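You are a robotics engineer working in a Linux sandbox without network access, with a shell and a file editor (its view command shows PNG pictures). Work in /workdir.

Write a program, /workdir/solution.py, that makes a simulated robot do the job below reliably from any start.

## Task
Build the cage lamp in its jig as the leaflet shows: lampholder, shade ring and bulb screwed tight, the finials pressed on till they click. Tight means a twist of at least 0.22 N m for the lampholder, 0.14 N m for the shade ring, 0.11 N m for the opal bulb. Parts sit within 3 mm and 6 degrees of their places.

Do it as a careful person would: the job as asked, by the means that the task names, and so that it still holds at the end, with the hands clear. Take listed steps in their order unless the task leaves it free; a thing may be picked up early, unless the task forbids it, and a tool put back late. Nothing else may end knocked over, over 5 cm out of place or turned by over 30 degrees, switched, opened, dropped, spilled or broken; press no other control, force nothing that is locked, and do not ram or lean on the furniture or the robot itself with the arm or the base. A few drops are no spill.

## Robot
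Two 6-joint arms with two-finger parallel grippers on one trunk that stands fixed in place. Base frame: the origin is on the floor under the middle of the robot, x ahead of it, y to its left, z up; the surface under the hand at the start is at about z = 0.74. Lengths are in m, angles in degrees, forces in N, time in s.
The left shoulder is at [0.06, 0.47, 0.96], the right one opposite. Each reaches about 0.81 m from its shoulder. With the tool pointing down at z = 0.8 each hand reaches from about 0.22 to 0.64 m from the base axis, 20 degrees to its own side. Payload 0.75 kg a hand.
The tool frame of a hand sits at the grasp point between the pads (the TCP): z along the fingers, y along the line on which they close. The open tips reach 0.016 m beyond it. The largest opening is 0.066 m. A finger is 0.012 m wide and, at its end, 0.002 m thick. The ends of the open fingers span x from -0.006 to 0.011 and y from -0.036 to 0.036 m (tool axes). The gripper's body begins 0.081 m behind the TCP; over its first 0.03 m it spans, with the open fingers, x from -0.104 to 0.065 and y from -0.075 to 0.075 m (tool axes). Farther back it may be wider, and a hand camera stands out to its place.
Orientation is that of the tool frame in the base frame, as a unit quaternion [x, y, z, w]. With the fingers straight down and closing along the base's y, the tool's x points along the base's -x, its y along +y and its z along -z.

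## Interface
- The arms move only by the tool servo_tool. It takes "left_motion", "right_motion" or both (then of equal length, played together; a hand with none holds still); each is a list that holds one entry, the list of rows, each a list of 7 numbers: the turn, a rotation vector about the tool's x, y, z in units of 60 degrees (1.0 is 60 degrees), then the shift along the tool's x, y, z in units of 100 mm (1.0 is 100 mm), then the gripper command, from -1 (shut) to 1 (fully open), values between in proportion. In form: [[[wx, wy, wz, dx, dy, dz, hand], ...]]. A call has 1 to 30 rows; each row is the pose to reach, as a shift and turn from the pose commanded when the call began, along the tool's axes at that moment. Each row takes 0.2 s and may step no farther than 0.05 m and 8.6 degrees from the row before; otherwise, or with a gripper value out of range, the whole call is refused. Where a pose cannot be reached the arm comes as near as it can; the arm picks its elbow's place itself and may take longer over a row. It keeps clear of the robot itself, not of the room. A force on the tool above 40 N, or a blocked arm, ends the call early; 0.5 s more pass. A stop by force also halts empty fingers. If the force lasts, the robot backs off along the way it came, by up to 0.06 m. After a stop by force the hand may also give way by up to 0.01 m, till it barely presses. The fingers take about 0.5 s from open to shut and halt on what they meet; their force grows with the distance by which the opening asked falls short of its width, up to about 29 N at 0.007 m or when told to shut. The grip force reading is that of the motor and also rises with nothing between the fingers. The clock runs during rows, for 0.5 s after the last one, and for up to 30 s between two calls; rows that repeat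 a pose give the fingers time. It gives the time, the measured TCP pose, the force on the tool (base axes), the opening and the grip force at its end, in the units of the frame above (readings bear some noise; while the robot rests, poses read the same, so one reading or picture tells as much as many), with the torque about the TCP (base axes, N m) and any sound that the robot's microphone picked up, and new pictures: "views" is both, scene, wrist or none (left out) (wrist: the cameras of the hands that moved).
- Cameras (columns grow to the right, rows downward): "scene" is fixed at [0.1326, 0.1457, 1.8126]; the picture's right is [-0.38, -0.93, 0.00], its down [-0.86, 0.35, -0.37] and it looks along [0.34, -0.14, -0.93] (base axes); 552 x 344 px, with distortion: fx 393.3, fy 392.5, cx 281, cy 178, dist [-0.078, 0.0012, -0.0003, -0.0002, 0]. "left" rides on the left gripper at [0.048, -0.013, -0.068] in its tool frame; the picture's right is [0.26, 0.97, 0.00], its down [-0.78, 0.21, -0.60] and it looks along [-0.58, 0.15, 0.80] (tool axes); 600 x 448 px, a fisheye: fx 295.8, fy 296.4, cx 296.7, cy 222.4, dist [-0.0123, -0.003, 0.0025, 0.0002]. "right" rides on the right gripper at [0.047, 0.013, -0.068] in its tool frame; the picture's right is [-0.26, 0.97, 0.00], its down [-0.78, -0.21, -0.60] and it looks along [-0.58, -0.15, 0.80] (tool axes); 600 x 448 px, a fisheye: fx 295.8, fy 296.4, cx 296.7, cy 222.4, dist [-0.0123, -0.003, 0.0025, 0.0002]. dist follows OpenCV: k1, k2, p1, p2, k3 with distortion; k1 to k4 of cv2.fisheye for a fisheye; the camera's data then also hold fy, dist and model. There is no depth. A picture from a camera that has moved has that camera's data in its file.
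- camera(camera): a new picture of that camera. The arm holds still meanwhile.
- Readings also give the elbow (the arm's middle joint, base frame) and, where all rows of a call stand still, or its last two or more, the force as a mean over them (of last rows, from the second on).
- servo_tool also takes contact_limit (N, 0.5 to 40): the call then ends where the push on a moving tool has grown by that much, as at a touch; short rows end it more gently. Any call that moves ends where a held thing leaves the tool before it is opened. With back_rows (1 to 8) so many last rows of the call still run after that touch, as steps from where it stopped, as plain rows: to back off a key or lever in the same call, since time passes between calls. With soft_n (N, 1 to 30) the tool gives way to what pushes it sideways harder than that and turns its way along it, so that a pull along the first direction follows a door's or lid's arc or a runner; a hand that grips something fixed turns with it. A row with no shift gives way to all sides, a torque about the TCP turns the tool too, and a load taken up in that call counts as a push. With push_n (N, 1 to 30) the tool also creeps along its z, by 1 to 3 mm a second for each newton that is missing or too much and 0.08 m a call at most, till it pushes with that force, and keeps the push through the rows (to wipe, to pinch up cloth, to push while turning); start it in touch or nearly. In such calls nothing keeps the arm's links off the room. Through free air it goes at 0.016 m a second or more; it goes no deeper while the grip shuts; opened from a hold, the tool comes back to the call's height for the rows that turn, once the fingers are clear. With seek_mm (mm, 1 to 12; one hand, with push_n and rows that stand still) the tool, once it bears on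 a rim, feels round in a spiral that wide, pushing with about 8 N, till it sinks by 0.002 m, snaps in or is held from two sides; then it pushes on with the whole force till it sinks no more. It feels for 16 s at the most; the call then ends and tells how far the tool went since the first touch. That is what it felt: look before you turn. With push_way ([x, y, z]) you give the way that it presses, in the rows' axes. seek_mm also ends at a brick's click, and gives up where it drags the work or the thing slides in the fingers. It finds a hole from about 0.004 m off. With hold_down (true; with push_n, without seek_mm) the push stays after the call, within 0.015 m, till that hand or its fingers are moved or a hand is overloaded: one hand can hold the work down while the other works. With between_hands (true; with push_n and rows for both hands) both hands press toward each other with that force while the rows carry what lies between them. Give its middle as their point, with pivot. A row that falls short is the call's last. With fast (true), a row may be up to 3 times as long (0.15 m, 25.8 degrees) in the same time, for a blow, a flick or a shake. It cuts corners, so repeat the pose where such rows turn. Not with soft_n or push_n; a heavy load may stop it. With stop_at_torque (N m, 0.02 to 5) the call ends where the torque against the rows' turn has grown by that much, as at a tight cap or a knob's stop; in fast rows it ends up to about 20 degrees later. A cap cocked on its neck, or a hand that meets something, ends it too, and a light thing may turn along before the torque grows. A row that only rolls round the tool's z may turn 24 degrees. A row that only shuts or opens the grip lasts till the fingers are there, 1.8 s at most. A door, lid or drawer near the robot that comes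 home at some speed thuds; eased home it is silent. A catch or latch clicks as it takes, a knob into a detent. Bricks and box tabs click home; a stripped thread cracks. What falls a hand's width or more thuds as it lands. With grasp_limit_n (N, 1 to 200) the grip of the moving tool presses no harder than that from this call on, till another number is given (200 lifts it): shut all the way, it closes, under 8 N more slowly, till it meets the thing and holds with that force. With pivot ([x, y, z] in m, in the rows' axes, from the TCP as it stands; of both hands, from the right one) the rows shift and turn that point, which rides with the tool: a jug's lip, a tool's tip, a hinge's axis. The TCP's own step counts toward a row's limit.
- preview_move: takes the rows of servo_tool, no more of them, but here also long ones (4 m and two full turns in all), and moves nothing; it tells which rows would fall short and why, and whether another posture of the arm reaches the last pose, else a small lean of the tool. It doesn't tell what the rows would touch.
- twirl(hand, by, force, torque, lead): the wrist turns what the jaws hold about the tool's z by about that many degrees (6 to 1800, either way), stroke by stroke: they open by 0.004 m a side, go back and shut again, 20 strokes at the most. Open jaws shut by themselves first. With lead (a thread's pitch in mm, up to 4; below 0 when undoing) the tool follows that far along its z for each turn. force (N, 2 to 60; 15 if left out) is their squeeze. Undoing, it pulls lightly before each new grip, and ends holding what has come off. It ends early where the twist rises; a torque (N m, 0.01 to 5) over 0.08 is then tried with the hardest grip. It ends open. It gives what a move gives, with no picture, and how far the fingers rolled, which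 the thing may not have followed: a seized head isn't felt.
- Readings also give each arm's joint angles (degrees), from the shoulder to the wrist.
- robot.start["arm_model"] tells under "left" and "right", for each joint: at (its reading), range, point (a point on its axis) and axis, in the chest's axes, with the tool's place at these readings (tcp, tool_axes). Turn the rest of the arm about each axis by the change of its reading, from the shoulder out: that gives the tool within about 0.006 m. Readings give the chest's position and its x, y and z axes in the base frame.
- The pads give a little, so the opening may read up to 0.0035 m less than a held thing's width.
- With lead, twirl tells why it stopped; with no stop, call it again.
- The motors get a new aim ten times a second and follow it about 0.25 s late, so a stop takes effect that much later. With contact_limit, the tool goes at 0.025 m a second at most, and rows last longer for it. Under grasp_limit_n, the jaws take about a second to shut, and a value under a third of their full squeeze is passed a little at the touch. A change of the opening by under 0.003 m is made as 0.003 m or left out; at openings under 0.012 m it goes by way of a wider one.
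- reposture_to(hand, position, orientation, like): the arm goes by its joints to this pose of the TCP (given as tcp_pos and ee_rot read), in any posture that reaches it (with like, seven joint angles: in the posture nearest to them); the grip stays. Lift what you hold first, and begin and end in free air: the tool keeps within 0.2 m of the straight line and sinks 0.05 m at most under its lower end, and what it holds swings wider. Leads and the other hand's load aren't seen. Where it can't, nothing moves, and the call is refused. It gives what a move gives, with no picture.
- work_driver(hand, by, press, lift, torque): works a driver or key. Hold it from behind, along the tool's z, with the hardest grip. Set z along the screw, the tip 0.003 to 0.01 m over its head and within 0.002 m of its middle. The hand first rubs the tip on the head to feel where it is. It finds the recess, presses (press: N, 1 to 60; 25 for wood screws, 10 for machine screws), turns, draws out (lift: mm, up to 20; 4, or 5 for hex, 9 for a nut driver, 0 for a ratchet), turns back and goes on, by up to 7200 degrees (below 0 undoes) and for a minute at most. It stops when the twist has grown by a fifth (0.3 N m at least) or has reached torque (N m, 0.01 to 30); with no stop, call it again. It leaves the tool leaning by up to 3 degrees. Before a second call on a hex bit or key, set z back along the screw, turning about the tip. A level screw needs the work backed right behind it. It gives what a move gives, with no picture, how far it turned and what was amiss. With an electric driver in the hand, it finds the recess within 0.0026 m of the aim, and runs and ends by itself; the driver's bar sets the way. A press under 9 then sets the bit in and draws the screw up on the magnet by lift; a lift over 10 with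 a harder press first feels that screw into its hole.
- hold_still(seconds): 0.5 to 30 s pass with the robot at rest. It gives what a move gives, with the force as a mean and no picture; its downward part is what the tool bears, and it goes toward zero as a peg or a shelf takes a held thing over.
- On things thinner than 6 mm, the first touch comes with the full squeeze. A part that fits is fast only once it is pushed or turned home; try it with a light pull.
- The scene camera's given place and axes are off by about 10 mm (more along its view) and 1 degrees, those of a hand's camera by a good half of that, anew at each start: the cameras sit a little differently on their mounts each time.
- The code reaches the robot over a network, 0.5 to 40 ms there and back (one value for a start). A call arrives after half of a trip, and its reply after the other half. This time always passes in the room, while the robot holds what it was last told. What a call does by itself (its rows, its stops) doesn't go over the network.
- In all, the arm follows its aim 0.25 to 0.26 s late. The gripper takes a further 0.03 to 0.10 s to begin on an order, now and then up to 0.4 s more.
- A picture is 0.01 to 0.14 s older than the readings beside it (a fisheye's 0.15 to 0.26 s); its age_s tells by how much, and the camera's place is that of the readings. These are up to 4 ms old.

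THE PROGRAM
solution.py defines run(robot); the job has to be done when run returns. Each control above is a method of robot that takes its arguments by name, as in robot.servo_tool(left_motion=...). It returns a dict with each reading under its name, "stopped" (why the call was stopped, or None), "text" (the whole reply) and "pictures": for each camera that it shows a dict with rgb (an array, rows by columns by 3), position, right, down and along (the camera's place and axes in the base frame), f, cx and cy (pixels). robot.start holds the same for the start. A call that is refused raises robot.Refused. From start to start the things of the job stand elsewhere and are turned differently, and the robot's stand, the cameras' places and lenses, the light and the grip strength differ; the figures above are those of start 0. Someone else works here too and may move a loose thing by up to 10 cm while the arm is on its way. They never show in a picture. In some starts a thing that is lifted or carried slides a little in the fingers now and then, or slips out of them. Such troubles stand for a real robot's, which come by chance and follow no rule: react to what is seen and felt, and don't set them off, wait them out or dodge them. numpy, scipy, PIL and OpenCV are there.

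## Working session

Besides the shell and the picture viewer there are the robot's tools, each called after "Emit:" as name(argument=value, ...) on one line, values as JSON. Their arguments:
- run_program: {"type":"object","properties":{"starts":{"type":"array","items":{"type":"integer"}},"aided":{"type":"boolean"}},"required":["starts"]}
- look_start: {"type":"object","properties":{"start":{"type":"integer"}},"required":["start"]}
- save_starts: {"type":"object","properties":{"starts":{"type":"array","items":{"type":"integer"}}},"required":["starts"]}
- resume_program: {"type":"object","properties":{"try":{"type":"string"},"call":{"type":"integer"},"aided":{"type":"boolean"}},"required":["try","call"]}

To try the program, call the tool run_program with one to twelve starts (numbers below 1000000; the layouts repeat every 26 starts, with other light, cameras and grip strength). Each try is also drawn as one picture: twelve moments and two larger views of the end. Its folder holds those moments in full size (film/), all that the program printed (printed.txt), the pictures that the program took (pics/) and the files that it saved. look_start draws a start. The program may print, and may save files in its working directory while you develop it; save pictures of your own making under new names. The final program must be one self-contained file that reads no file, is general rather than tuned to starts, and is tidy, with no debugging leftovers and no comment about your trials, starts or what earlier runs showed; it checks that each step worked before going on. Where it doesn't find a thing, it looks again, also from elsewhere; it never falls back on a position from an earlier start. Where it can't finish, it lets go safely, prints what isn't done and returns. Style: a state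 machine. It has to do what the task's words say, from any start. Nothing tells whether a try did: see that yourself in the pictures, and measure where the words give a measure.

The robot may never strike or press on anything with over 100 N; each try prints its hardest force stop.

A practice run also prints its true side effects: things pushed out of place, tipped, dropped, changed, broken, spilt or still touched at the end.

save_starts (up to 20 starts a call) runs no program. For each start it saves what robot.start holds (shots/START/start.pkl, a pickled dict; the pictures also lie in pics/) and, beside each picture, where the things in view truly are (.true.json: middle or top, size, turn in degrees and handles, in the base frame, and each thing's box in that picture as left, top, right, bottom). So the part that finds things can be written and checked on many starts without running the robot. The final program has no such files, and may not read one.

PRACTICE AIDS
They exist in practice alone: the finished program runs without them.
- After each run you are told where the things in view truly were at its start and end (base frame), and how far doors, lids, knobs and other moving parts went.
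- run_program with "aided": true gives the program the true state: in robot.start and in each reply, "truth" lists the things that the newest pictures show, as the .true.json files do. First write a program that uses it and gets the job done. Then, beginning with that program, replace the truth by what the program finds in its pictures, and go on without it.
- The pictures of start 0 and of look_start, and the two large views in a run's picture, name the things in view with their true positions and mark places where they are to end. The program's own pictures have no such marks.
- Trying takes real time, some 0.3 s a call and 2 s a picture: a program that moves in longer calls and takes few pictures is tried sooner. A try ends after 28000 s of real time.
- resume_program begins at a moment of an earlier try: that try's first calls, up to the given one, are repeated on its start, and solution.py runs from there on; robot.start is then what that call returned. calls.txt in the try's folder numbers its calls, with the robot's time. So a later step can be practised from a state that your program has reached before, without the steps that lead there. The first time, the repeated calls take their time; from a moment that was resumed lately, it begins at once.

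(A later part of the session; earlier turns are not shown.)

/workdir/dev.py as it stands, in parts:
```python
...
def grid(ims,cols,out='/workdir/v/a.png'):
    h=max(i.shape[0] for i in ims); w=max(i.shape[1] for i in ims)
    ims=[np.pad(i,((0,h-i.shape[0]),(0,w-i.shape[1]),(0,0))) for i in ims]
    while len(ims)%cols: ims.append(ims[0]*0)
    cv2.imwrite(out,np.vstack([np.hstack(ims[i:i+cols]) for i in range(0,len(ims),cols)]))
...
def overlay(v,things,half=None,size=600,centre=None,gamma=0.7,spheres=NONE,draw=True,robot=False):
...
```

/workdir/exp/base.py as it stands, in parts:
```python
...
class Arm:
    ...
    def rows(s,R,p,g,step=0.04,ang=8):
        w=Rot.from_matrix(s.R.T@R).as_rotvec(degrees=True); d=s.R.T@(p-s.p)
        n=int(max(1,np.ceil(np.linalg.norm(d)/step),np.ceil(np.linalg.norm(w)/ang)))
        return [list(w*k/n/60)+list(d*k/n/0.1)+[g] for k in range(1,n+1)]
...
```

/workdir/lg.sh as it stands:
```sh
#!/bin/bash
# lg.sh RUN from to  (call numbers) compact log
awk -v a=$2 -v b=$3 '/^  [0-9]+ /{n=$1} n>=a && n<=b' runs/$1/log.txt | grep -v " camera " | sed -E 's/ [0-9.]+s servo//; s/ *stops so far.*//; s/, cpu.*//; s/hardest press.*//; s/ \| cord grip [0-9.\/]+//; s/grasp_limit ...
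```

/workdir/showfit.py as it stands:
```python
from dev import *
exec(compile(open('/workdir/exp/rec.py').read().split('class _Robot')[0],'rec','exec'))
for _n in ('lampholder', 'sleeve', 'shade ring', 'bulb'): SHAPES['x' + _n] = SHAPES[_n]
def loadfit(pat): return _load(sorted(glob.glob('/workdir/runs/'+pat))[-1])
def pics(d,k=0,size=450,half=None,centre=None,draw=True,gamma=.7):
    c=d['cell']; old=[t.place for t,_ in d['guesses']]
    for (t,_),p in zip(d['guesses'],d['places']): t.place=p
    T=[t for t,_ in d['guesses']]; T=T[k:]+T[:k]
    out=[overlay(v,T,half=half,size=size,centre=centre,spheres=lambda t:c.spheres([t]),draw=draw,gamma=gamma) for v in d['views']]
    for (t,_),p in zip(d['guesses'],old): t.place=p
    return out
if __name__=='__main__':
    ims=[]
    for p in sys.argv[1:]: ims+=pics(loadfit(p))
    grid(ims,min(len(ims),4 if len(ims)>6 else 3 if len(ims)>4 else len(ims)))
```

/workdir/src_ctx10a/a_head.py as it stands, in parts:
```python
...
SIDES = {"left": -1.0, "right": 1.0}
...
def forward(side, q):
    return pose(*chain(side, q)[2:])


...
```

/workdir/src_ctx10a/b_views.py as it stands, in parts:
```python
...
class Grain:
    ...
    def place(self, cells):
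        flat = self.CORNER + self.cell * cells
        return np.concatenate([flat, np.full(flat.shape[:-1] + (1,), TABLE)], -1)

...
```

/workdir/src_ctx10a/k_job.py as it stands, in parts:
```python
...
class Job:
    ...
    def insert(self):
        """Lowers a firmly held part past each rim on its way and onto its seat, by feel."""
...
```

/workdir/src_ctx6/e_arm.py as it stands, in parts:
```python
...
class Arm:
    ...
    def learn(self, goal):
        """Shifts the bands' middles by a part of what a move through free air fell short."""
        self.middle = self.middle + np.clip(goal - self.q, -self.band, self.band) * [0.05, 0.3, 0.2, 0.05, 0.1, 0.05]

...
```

```bash
cd /workdir; export OMP_NUM_THREADS=1; cat > exp/t_learn.py <<'E'
import sys; sys.path.insert(0,'/workdir')
from dev import *
R=[]
for run in sys.argv[1:]:
    h=open(run+'/learn.pkl','rb'); rows=[]
    while True:
        try: rows.append(pickle.load(h))
        except EOFError: break
    for a,b in zip(rows,rows[1:]):
        if a[0]==b[0] and b[5]-a[5]<=4:
            z=(forward(b[0],b[3])-forward(b[0],b[2]))[2,3]*1e3
            R.append((run[-2:],b[0],b[1],np.degrees(b[2]-a[3]),np.degrees(b[3]-b[2]),np.degrees(b[2]),np.degrees(b[4]),z,b[5]-a[5]))
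step,err,q,mid=(np.array([r[k] for r in R]) for k in (3,4,5,6)); z=np.array([r[7] for r in R]); load=np.array([r[2] for r in R]); gap=np.array([r[8] for r in R])
for j in (0,1,2):
  for lo,hi in ((-99,-3),(-3,-.8),(-.8,-.1),(-.1,.1),(.1,.8),(.8,3),(3,99)):
    s='J%d step %5.1f..%4.1f '%(j+1,lo,hi)
    for a,b in ((-50,25),(25,40),(40,50),(50,75)):
        m=(step[:,j]>lo)&(step[:,j]<=hi)&(q[:,1]>a)&(q[:,1]<=b)
        s+='| n%3d %5.2f+-%.2f '%(m.sum(),err[m,j].mean(),err[m,j].std()) if m.sum()>2 else '| %16s'%''
    print(s)
for run in sorted({r[0] for r in R}):
    for side in SIDES:
        m=np.array([r[0]==run and r[1]==side for r in R]); print(run,side,'middle',mid[m].mean(0),mid[m].std(0)[1], 'down err',err[m&(step[:,1]>.8),1].mean().round(2),'up err',err[m&(step[:,1]<-.8),1].mean().round(2))
for l in sorted(set(load)):
    m=load==l; print(l or '-',m.sum(),'z',z[m].mean().round(1),z[m].std().round(1),end='; ')
E
python exp/t_learn.py runs/018_* 2>&1 | grep -v Warn
```

```text
J1 step -99.0..-3.0 | n 40 -0.02+-0.13 | n 19 -0.04+-0.10 | n  9 -0.03+-0.08 | n  4 -0.00+-0.07 
J1 step  -3.0..-0.8 | n  6 -0.08+-0.10 | n 13 -0.07+-0.14 | n  6 -0.05+-0.05 | n  6  0.05+-0.06 
J1 step  -0.8..-0.1 | n  3  0.00+-0.03 | n 20  0.02+-0.09 | n 17  0.07+-0.12 | n  5  0.12+-0.04 
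J1 step  -0.1.. 0.1 | n 32 -0.00+-0.07 | n 75 -0.00+-0.05 | n 55 -0.00+-0.06 | n 18  0.02+-0.08 
J1 step   0.1.. 0.8 | n  6 -0.06+-0.09 | n 17 -0.05+-0.11 | n  7 -0.00+-0.08 | n  6 -0.02+-0.08 
J1 step   0.8.. 3.0 | n  8 -0.02+-0.09 | n  4 -0.03+-0.04 | n  4  0.10+-0.13 | n  9 -0.05+-0.09 
J1 step   3.0..99.0 | n 39  0.00+-0.12 | n 21  0.01+-0.14 | n 15  0.05+-0.08 | n  8  0.07+-0.16 
J2 step -99.0..-3.0 | n 44  0.07+-0.24 | n 21  0.04+-0.27 | n  6  0.11+-0.22 |                 
J2 step  -3.0..-0.8 | n  6 -0.04+-0.30 | n  5  0.28+-0.34 |                 |                 
J2 step  -0.8..-0.1 | n 16  0.11+-0.18 | n 32  0.04+-0.16 | n 24  0.07+-0.16 | n  9 -0.18+-0.23 
J2 step  -0.1.. 0.1 | n 20  0.00+-0.06 | n 39 -0.03+-0.11 | n 31 -0.01+-0.08 | n 13 -0.02+-0.07 
J2 step   0.1.. 0.8 | n 12 -0.10+-0.19 | n 28 -0.02+-0.22 | n 19  0.01+-0.19 | n  8  0.11+-0.12 
J2 step   0.8.. 3.0 | n 10 -0.12+-0.17 |                 | n  4  0.11+-0.15 |                 
J2 step   3.0..99.0 | n 26  0.00+-0.19 | n 42 -0.08+-0.24 | n 28 -0.00+-0.20 | n 23  0.04+-0.18 
J3 step -99.0..-3.0 | n 28 -0.08+-0.32 | n 37  0.12+-0.32 | n 26  0.07+-0.21 | n 17 -0.00+-0.23 
J3 step  -3.0..-0.8 | n  7  0.01+-0.41 | n 14 -0.11+-0.27 | n  6  0.06+-0.70 | n  5 -0.19+-0.29 
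J3 step  -0.8..-0.1 | n 15  0.15+-0.20 | n 37  0.08+-0.33 | n 34  0.05+-0.29 | n 15 -0.03+-0.26 
J3 step  -0.1.. 0.1 | n 17  0.06+-0.12 | n 22 -0.01+-0.14 | n 16  0.10+-0.16 | n  4 -0.10+-0.13 
J3 step   0.1.. 0.8 | n  9 -0.13+-0.13 | n 35 -0.01+-0.26 | n 20 -0.08+-0.30 | n  8  0.07+-0.36 
J3 step   0.8.. 3.0 | n  8 -0.03+-0.29 | n 11 -0.12+-0.39 |                 |                 
J3 step   3.0..99.0 | n 50  0.05+-0.30 | n 13 -0.01+-0.24 | n 10 -0.10+-0.32 | n  5  0.08+-0.16 
35 left middle [-0.05 -1.2  -0.   -0.02 -0.14  0.06] 0.1291150232737737 down err -0.03 up err 0.12
35 right middle [ 0.   -1.04 -0.53  0.05 -0.01  0.01] 0.10798933283217482 down err -0.01 up err 0.0
40 left middle [-0.01 -0.99 -0.46  0.02  0.    0.02] 0.11183544799430545 down err -0.01 up err -0.02
40 right middle [-0.01 -0.96 -0.69  0.02  0.02  0.07] 0.2134818834521588 down err 0.0 up err -0.16
46 left middle [-0.04 -0.73 -0.22 -0.02 -0.36  0.14] 0.23359429921678476 down err -0.18 up err 0.33
46 right middle [ 0.   -1.06 -0.45  0.06 -0.04  0.01] 0.11573680841240487 down err -0.01 up err 0.1
47 left middle [-0.09 -1.15 -0.43  0.03  0.02 -0.  ] 0.16396991676079448 down err 0.06 up err 0.05
47 right middle [ 0.02 -1.08 -0.52  0.08 -0.05 -0.  ] 0.11988420047929137 down err -0.03 up err 0.02
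- 244 z 0.1 1.5; bulb 5 z -2.6 1.6; collar 4 z -0.5 1.3; cord grip 10 z -2.0 1.6; finial 46 z -1.2 2.0; hoop 18 z -1.2 1.9; hub 10 z -2.3 1.6; lampholder 11 z -0.9 1.5; rib 107 z -1.1 1.7; shade ring 5 z -0.6 0.7; sleeve 12 z -0.9 1.6; 
```

```bash
cd /workdir; f(){ ./lg.sh $1 $2 $3 230 | sed -E 's/ \| jig.*//; s/ \(call.*//; s/ T\[.*\]//; s/ \| rib [0-9.]+\/[0-9]+ d\[([^]]*)\]\[[^]]*\]/ (\1)/g' | grep -v "^PROBE\|^BACK_OFF\|^RECOVER"; }; f 018_start35 684 772; echo; f 018_start40 612 682
```

```text
  684 r7  seat[46.3 65.8 -221.8][1.3 0.3 -104.1] w13.6 F[1 2 -1]  
BRING finial
  685 l25   w65.8 F[-3 2 -4]  
  686 r24  seat[-42.6 100.0 -40.3][26.7 53.0 -151.4] w13.6 F[10 18 1]  
  687 r23  seat[-45.5 91.2 33.2][-13.6 -47.1 65.5] w13.6 F[12 12 4]  
  688 r23  seat[-0.7 0.5 20.6][-0.3 -0.0 0.1] w13.6 F[-1 0 -1]  
ALIGN finial
  690 l27   w65.8 F[0 -3 0]  
  FIT 0691_91_finial 2 finial 0.79/86 d[0.6 2.3 0.8][0.2 -0.2 0.0] (-0.1 -0.0 -0.2)
  692 r5  seat[-0.7 0.6 13.9][-0.2 -0.1 -0.1] w13.6 F[4 2 -1]  
  694 r7  seat[-2.9 5.8 10.8][1.0 -0.3 0.2] w13.6 F[2 2 6]  
  696 r6  seat[-1.2 -0.3 14.9][-0.2 0.2 -0.0] w13.6 F[2 -0 1]  
  FIT 0698_92_finial 2 finial 0.77/95 d[-0.2 0.8 0.4][2.0 0.6 0.0] (-0.1 0.0 -0.2)
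  699 r18  seat[-2.5 4.3 11.8][1.0 -0.7 0.2] w13.6 F[-2 -1 4]  
  701 r7  seat[-0.4 -0.8 16.6][-0.2 0.1 -0.2] w13.6 F[1 1 -1]  
  FIT 0703_93_finial 2 finial 0.74/81 d[1.9 -0.0 -0.5][-1.3 0.1 -0.1] (-0.1 -0.3 -0.1)
  704 r5  seat[-0.9 0.1 14.4][-0.4 -0.1 0.1] w13.6 F[-2 -1 -3]  
  706 r4  seat[-1.4 1.3 15.1][-0.0 -0.0 0.2] w13.6 F[7 4 1]  
  708 r8  seat[0.3 -0.4 4.1][-0.0 -0.2 0.1] w13.6 F[3 2 0]  
PRESS finial
  710 r10  seat[-4.4 1.8 1.7][-0.3 0.5 0.9] w13.6 F[-1 -0 -2]  
  712 r10  seat[-7.5 3.1 0.6][-0.3 0.7 1.5] w13.6 F[-1 0 -0]  
  714 r10  seat[-8.0 3.4 0.6][-0.3 0.5 1.6] w13.6 F[8 5 1]  
  716 r10  seat[-10.1 3.6 -0.1][-0.6 0.8 1.8] w13.6 F[1 -1 -1]  
  SETBACK the finial did not click
  718 r7  seat[-2.5 1.8 16.2][-0.2 -0.0 0.3] w13.6 F[5 4 -0]  
BRING finial
  719 l27   w65.8 F[1 -0 0]  
  720 r4  seat[-1.3 -0.0 20.1][-0.4 0.1 -0.0] w13.6 F[6 3 1]  
ALIGN finial
  722 l24   w65.8 F[3 -5 1]  
  FIT 0724_94_finial 3 finial 0.82/124 d[-0.4 -2.0 -0.5][1.2 0.7 0.0] (0.3 0.3 0.6)
  725 r4  seat[-2.0 -0.1 15.8][-0.3 -0.0 -0.1] w13.6 F[2 1 -1]  
  727 r4  seat[-1.8 -0.1 15.9][-0.3 -0.0 -0.1] w13.6 F[-3 -2 -3]  
  729 r4  seat[-1.7 -0.1 16.1][-0.3 -0.2 0.0] w13.6 F[-3 -2 -4]  
  731 r4  seat[-1.9 0.5 16.3][-0.0 -0.2 0.1] w13.6 F[-5 -3 -3]  
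  733 r8  seat[-0.0 0.6 5.1][-0.1 -0.3 0.3] w13.6 F[-4 -2 -2]  
PRESS finial
  735 r10  seat[-2.7 4.2 3.5][-0.1 -0.2 1.0] w13.6 F[5 4 3]  
  737 r10  seat[-5.9 6.3 2.5][-0.3 -0.1 1.6] w13.6 F[1 1 2]  
  739 r10  seat[-7.6 7.5 1.7][-0.4 -0.1 1.9] w13.6 F[-0 -1 -0]  
  741 r10  seat[-8.8 8.8 1.5][-0.2 -0.3 2.3] w13.6 F[-2 -2 1]  
  SETBACK the finial did not click
  743 r7  seat[-0.4 1.2 14.7][-0.4 0.2 0.1] w13.6 F[3 2 -0]  
REPLAN finial
BRING finial
  744 l24   w65.8 F[0 -0 -0]  
  745 r29  seat[23.9 -59.0 111.3][81.1 2.2 -97.0] w13.6 F[-8 -7 -6]  
  746 r28  seat[-2.2 3.0 20.9][0.2 0.1 0.2] w13.6 F[4 9 3]  
ALIGN finial
  748 l28   w65.8 F[7 -5 3]  
  FIT 0750_95_finial 3 finial 0.86/109 d[1.1 3.2 -1.0][-0.2 3.0 -0.2] (0.3 -0.0 -0.6)
  751 r8  seat[-1.7 2.4 14.1][-0.1 0.3 0.2] w13.6 F[3 8 1]  
  753 r4  seat[-0.7 0.7 14.1][0.1 0.2 -0.2] w13.6 F[4 6 1]  
  755 r8  seat[-1.2 -0.2 2.5][0.1 0.3 -0.2] w13.6 F[-2 -4 -4]  
PRESS finial
  757 r10  seat[-5.3 4.0 -1.4][-0.2 0.7 0.3] w13.6 F[0 4 -1]   heard: snap
LEAVE finial
  759 r1    w31.8 F[1 2 -2]  
  760 r7   w31.8 F[0 0 -1]  
CHOOSE 
  PLAN finial left cost 3.4 lean 12>12
FETCH finial
  761 l23  hold[0.0 -0.5 -51.3][-0.0 0.1 -0.1] w32.9 F[2 -2 -1]  
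  FIT 0762_96_finial 1 finial 0.74/61 d[0.0 0.2 0.0][0.0 0.0 0.0] drift [0.0 0.1 0.1]
GRASP finial
  763 l10  hold[0.4 -0.2 -1.3][0.2 0.1 0.2] w32.9 F[-0 0 -2]  
  764 l1   hold[0.3 -0.3 -1.4][0.2 0.1 0.2] w14.0 F[0 1 -0]  
  765 l8  seat[77.0 219.4 36.8][-0.2 0.1 59.9] w14.0 F[-0 -0 -2]  
BRING finial
  766 l22  seat[-1.4 0.1 11.3][0.4 0.1 -0.1] w14.0 F[3 -5 -2]  
SET_DOWN finial
  767 l6  seat[-0.8 0.2 -0.0][-0.0 -0.1 0.0] w14.0 F[-2 3 -0]  
  768 l1   hold[0.1 0.0 -1.5][0.0 0.1 0.0] w32.9 F[-1 2 -1]  
  769 l8  hold[0.8 -0.7 -52.5][0.3 0.3 0.1] w32.9 F[-0 0 -0]  
TIDY finial
CHOOSE finial
  PLAN finial right cost 1.2 lean 30>28
FETCH finial
  770 l27   w32.9 F[-2 -0 -3]  
  771 r18  hold[-87.1 -28.9 -124.0][10.4 1.0 -68.5] w31.8 F[1 1 4]  
  772 r17  hold[-2.2 0.5 -51.6][-0.2 0.0 0.1] w31.8 F[-1 -2 -1]  

  FIT 0612_74_finial 1 finial 0.78/66 d[0.3 0.7 0.0][0.0 0.0 0.0] drift [0.1 0.2 -0.2]
GRASP finial
  613 l15  hold[0.6 1.0 -0.9][-0.1 0.3 -0.2] w32.8 F[-6 3 0]  
  614 l4  hold[2.1 -0.2 0.5][0.3 0.5 -0.1] w32.8 F[-7 3 -1]  
  615 l1   hold[0.9 0.8 0.4][0.0 0.1 -0.0] w14.0 F[5 -2 -0]  
  616 l7  seat[95.5 130.9 -222.4][0.3 -1.0 -13.1] w14.0 F[-4 2 -0]  
BRING finial
  617 r24   w27.4 F[1 1 0]  
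  618 l19  seat[-33.7 70.9 63.3][2.0 -14.1 -28.1] w14.0 F[-10 7 -4]  
  619 l19  seat[0.2 0.8 21.7][0.2 0.3 0.2] w14.0 F[-10 9 -5]  
ALIGN finial
  621 r19   w65.9 F[-2 1 -3]  
  FIT 0622_75_finial 2 finial 0.88/94 d[0.8 -0.0 1.3][0.5 -0.3 -0.0] (0.4 0.5 1.6)
  623 l5  seat[0.1 1.1 13.2][0.2 0.2 -0.1] w13.7 F[-2 1 -2]  
  625 l4  seat[-0.9 0.3 7.7][0.5 0.5 -0.1] w13.7 F[15 -15 4]  
  627 l4  seat[-0.1 -0.5 13.6][0.2 0.2 -0.0] w13.7 F[10 -11 4]  
  629 l13  seat[-0.8 0.3 2.8][-0.0 0.3 0.1] w13.7 F[-5 5 -2]  
PRESS finial
  631 l10  seat[1.7 2.1 0.6][-0.0 0.2 0.3] w14.0 F[11 -11 4]  
  633 l10  seat[3.3 8.9 0.7][0.8 1.1 1.0] w14.0 F[-8 6 -2] stopped in row 8 (left hand): the force on the tool passed its limit at 40 N (the readings are from after the stop); 
  635 1445.5s repos l  seat[3.3 8.5 1.0][0.8 1.0 1.0] w14.0 F[8 -10 4]
  SETBACK the left arm stopped in row 8 (left hand): the force on the tool passed its limit at 40 N (the readings are from after the stop); 
  636 l10  seat[0.8 12.5 1.7][1.7 2.1 1.5] w14.0 F[-9 9 -4] stopped in row 5 (left hand): the force on the tool passed its limit at 44 N (the readings are from after the stop); 
  638 1447.7s repos l  seat[0.2 12.0 2.9][1.6 2.1 1.3] w13.7 F[9 -10 3]
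  SETBACK the left arm stopped in row 5 (left hand): the force on the tool passed its limit at 44 N (the readings are from after the stop); 
  639 l10  seat[-3.7 18.4 3.1][2.8 3.6 2.0] w13.7 F[-10 8 -4] stopped in row 6 (left hand): the force on the tool passed its limit at 51 N (the readings are from after the stop); 
  641 1450.1s repos l  seat[-4.6 16.5 3.7][2.4 3.6 1.9] w13.7 F[9 -10 5]
  SETBACK the left arm stopped in row 6 (left hand): the force on the tool passed its limit at 51 N (the readings are from after the stop); 
  SETBACK the finial did not click
  642 l9  seat[1.1 -0.8 15.9][0.2 0.0 0.1] w13.7 F[10 -10 3]
BRING finial
  643 l4  seat[0.4 0.5 18.9][0.1 0.2 0.0] w13.7 F[5 -4 1]
ALIGN finial
  FIT 0646_76_finial 3 finial 0.90/130 d[0.7 -2.2 1.8][-5.4 -4.7 0.1] (0.3 0.6 0.7)
  SETBACK the left arm cannot reach a pose
REPLAN finial
  647 l24  seat[-156.7 10.9 151.1][-45.5 1.3 -8.1] w13.7 F[8 -8 2]
  648 l24  seat[-252.8 98.5 -203.4][-6.3 -1.1 -60.0] w13.7 F[3 -2 -3]
  649 l7  seat[-255.0 99.3 -225.7][-6.1 -0.6 -60.2] w13.7 F[-0 -0 -3]
  650 l1   hold[2.6 0.6 1.5][0.0 6.9 -0.2] w31.7 F[1 -0 -3]
  651 l9  hold[-3.7 1.5 -48.4][-0.1 7.0 0.2] w31.7 F[-1 0 -2]
SEARCH finial
  652 l22   w65.9 F[0 -0 -1]
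  654 l17   w65.9 F[4 -4 -0]
TIDY 
CHOOSE 
  PLAN finial right cost 1.4 lean 36>35
FETCH finial
  657 l26   w65.9 F[-1 1 1]
  658 r23  hold[-0.3 1.5 -47.6][-0.2 -0.5 -0.2] w33.1 F[-0 -1 -2]
  FIT 0659_77_finial 1 finial 0.83/61 d[-1.7 0.4 0.0][0.0 0.0 0.0] drift [-0.4 0.1 0.4]
GRASP finial
  660 r11  hold[-0.7 2.0 1.7][-0.1 -0.3 -0.3] w33.1 F[-2 -2 -2]
  661 r4  hold[-4.4 0.9 -0.4][0.2 -0.8 -0.4] w33.1 F[1 2 -1]
  662 r4  hold[-0.4 2.5 1.1][-0.4 -0.3 -0.2] w33.1 F[-0 -1 -2]
  663 r4  hold[-3.4 0.3 -0.2][-0.2 -0.6 -0.4] w33.1 F[-0 -0 -1]
  664 r1   hold[-3.4 0.3 -0.2][-0.1 -0.7 -0.5] w13.7 F[1 2 -0]
  665 r8  seat[-259.6 99.1 -222.6][0.8 -0.7 61.7] w13.7 F[-0 -0 -1]
BRING finial
  666 r20  seat[-123.1 70.6 77.6][-9.9 -17.8 25.3] w13.7 F[1 2 -4]
  667 r19  seat[-2.0 -2.0 20.8][0.2 0.4 -0.2] w13.7 F[-4 -2 -0]
ALIGN finial
  669 l21   w65.9 F[-0 0 -2]
  FIT 0671_78_finial 3 finial 0.75/133 d[-0.2 -1.4 -1.3][-0.4 2.0 0.0] (1.1 0.8 -2.1)
  672 r5  seat[-0.6 0.3 10.2][0.1 0.6 -0.0] w13.7 F[-2 -1 -2]
  674 r4  seat[-0.9 1.1 13.0][0.2 0.3 0.3] w13.7 F[8 7 2]
  676 r4  seat[-0.8 0.3 12.9][0.1 0.2 -0.0] w13.7 F[5 5 2]
  678 r8  seat[1.1 -1.1 1.4][0.4 0.3 -0.2] w13.7 F[-2 -3 -1]
PRESS finial
  680 r10  seat[2.0 -3.9 -4.9][0.3 0.9 -0.5] w14.0 F[-2 -3 -2]   heard: snap
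LEAVE finial
  682 r1    w32.8 F[6 6 1]
```

```bash
cd /workdir; export OMP_NUM_THREADS=1; ls runs/018_start35/fit/*_x.pkl | sed 's/.*fit.//' | tr '\n' ' '; python - <<'E'
from showfit import *
ims=[]
for p in ('018_start35/fit/0708_x*','018_start35/fit/0710_x*','018_start35/fit/0716_x*','018_start35/fit/0757_x*','018_start40/fit/0629_x*','018_start40/fit/0631_x*','018_start40/fit/0633_x*','018_start40/fit/0639_x*'):
    d=loadfit(p); k=d['carry']; v=d['views'][0]
    ims.append(overlay(v,[k.seat.base],half=55,size=400,centre=k.seat.place[:3,3],gamma=.6,draw=True))
grid(ims,4)
E
for r in 017_start0 017_start14 018_start35 018_start40 018_start46 018_start47; do awk '/^PRESS/{p=1; printf "\n%s: ", FILENAME; next} /^[A-Z]/{p=0} /servo/{ if(p) {match($0,/seat\[[^]]*\]\[[^]]*\]/); printf "%s%s ", substr($0,RSTART+4,RLENGTH-4), ($0~/snap/?"SNAP":"")} else {match($0,/seat\[[^]]*\]/); last=substr($0,RSTART+4,RLENGTH-4)}}' runs/$r/log.txt | sed 's/runs.//; s/.log.txt//' | cut -c1-170; done
```

```text
0631_x.pkl 0633_x.pkl 0635_x.pkl 0650_x.pkl 0652_x.pkl 0654_x.pkl 0656_x.pkl 0658_x.pkl 0674_x.pkl 0676_x.pkl 0692_x.pkl 0694_x.pkl 0699_x.pkl 0704_x.pkl 0706_x.pkl 0708_x.pkl 0710_x.pkl 0712_x.pkl 0714_x.pkl 0716_x.pkl 0725_x.pkl 0727_x.pkl 0729_x.pkl 0731_x.pkl 0733_x.pkl 0735_x.pkl 0737_x.pkl 0739_x.pkl 0741_x.pkl 0751_x.pkl 0753_x.pkl 0755_x.pkl 0757_x.pkl 0781_x.pkl 0783_x.pkl 0785_x.pkl 0812_x.pkl 0814_x.pkl 0816_x.pkl 
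018_start35: [-3.1 -1.1 0.8][-0.2 0.9 -0.2]SNAP 
018_start35: [2.2 -0.8 0.1][-0.1 0.3 -0.8]SNAP 
018_start35: [0.8 -4.7 -0.9][-0.3 0.1 -0.4]SNAP 
018_start35: [-4.4 1.8 1.7][-0.3 0.5 0.9] [-7.5 3.1 0.6][-0.3 0.7 1.5] [-8.0 3.4 0.6][-0.3 0.5 1.6] [-10.1 3.6 -0.1][-0.6 0.8 1.8] 
018_start35: [-2.7 4.2 3.5][-0.1 -0.2 1.0] [-5.9 6.3 2.5][-0.3 -0.1 1.6] [-7.6 7.5 1.7][-0.4 -0.1 1.9] [-8.8 8.8 1.5][-0.2 -0.3 2.3] 
018_start35: [-5.3 4.0 -1.4][-0.2 0.7 0.3]SNAP 
018_start35: [-1.6 2.5 -1.1][-0.3 0.9 0.3]SNAP 
018_start35: [0.5 -0.6 0.4][-0.2 -0.0 0.1]SNAP 

018_start40: [1.7 2.1 0.6][-0.0 0.2 0.3] [3.3 8.9 0.7][0.8 1.1 1.0] [0.8 12.5 1.7][1.7 2.1 1.5] [-3.7 18.4 3.1][2.8 3.6 2.0] 
018_start40: [2.0 -3.9 -4.9][0.3 0.9 -0.5]SNAP 
018_start40: [1.7 -2.9 -3.1][-0.2 0.8 -0.4]SNAP 
018_start40: [-2.2 -2.2 -2.7][0.5 0.2 -0.3]SNAP 
018_start40: [-2.3 0.6 -0.7][0.6 0.3 -0.3]SNAP 
018_start40: [2.2 2.3 -3.4][0.5 0.4 0.3]SNAP 
018_start40: [4.2 5.0 -4.5][0.6 0.5 0.5]SNAP 

018_start46: [2.6 -0.7 0.7][0.0 -0.1 -0.5]SNAP 
018_start46: [-0.8 -3.9 -0.7][-0.6 0.7 0.3]SNAP 
018_start46: [-2.9 -4.1 0.8][0.6 0.4 0.1]SNAP 
018_start46: [-3.2 -2.0 1.2][0.3 0.9 0.4]SNAP 
018_start46: [2.1 0.7 2.7][0.4 0.2 -0.2]SNAP 
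018_start46: [1.7 -1.1 -0.2][-0.2 0.2 -0.1]SNAP 

018_start47: [-2.8 1.9 -1.7][0.6 0.3 -0.2]SNAP 
018_start47: [0.4 -3.0 -6.9][-0.9 1.0 0.1]SNAP 
018_start47: [0.3 0.2 -5.7][-0.7 0.7 -0.2]SNAP 
```

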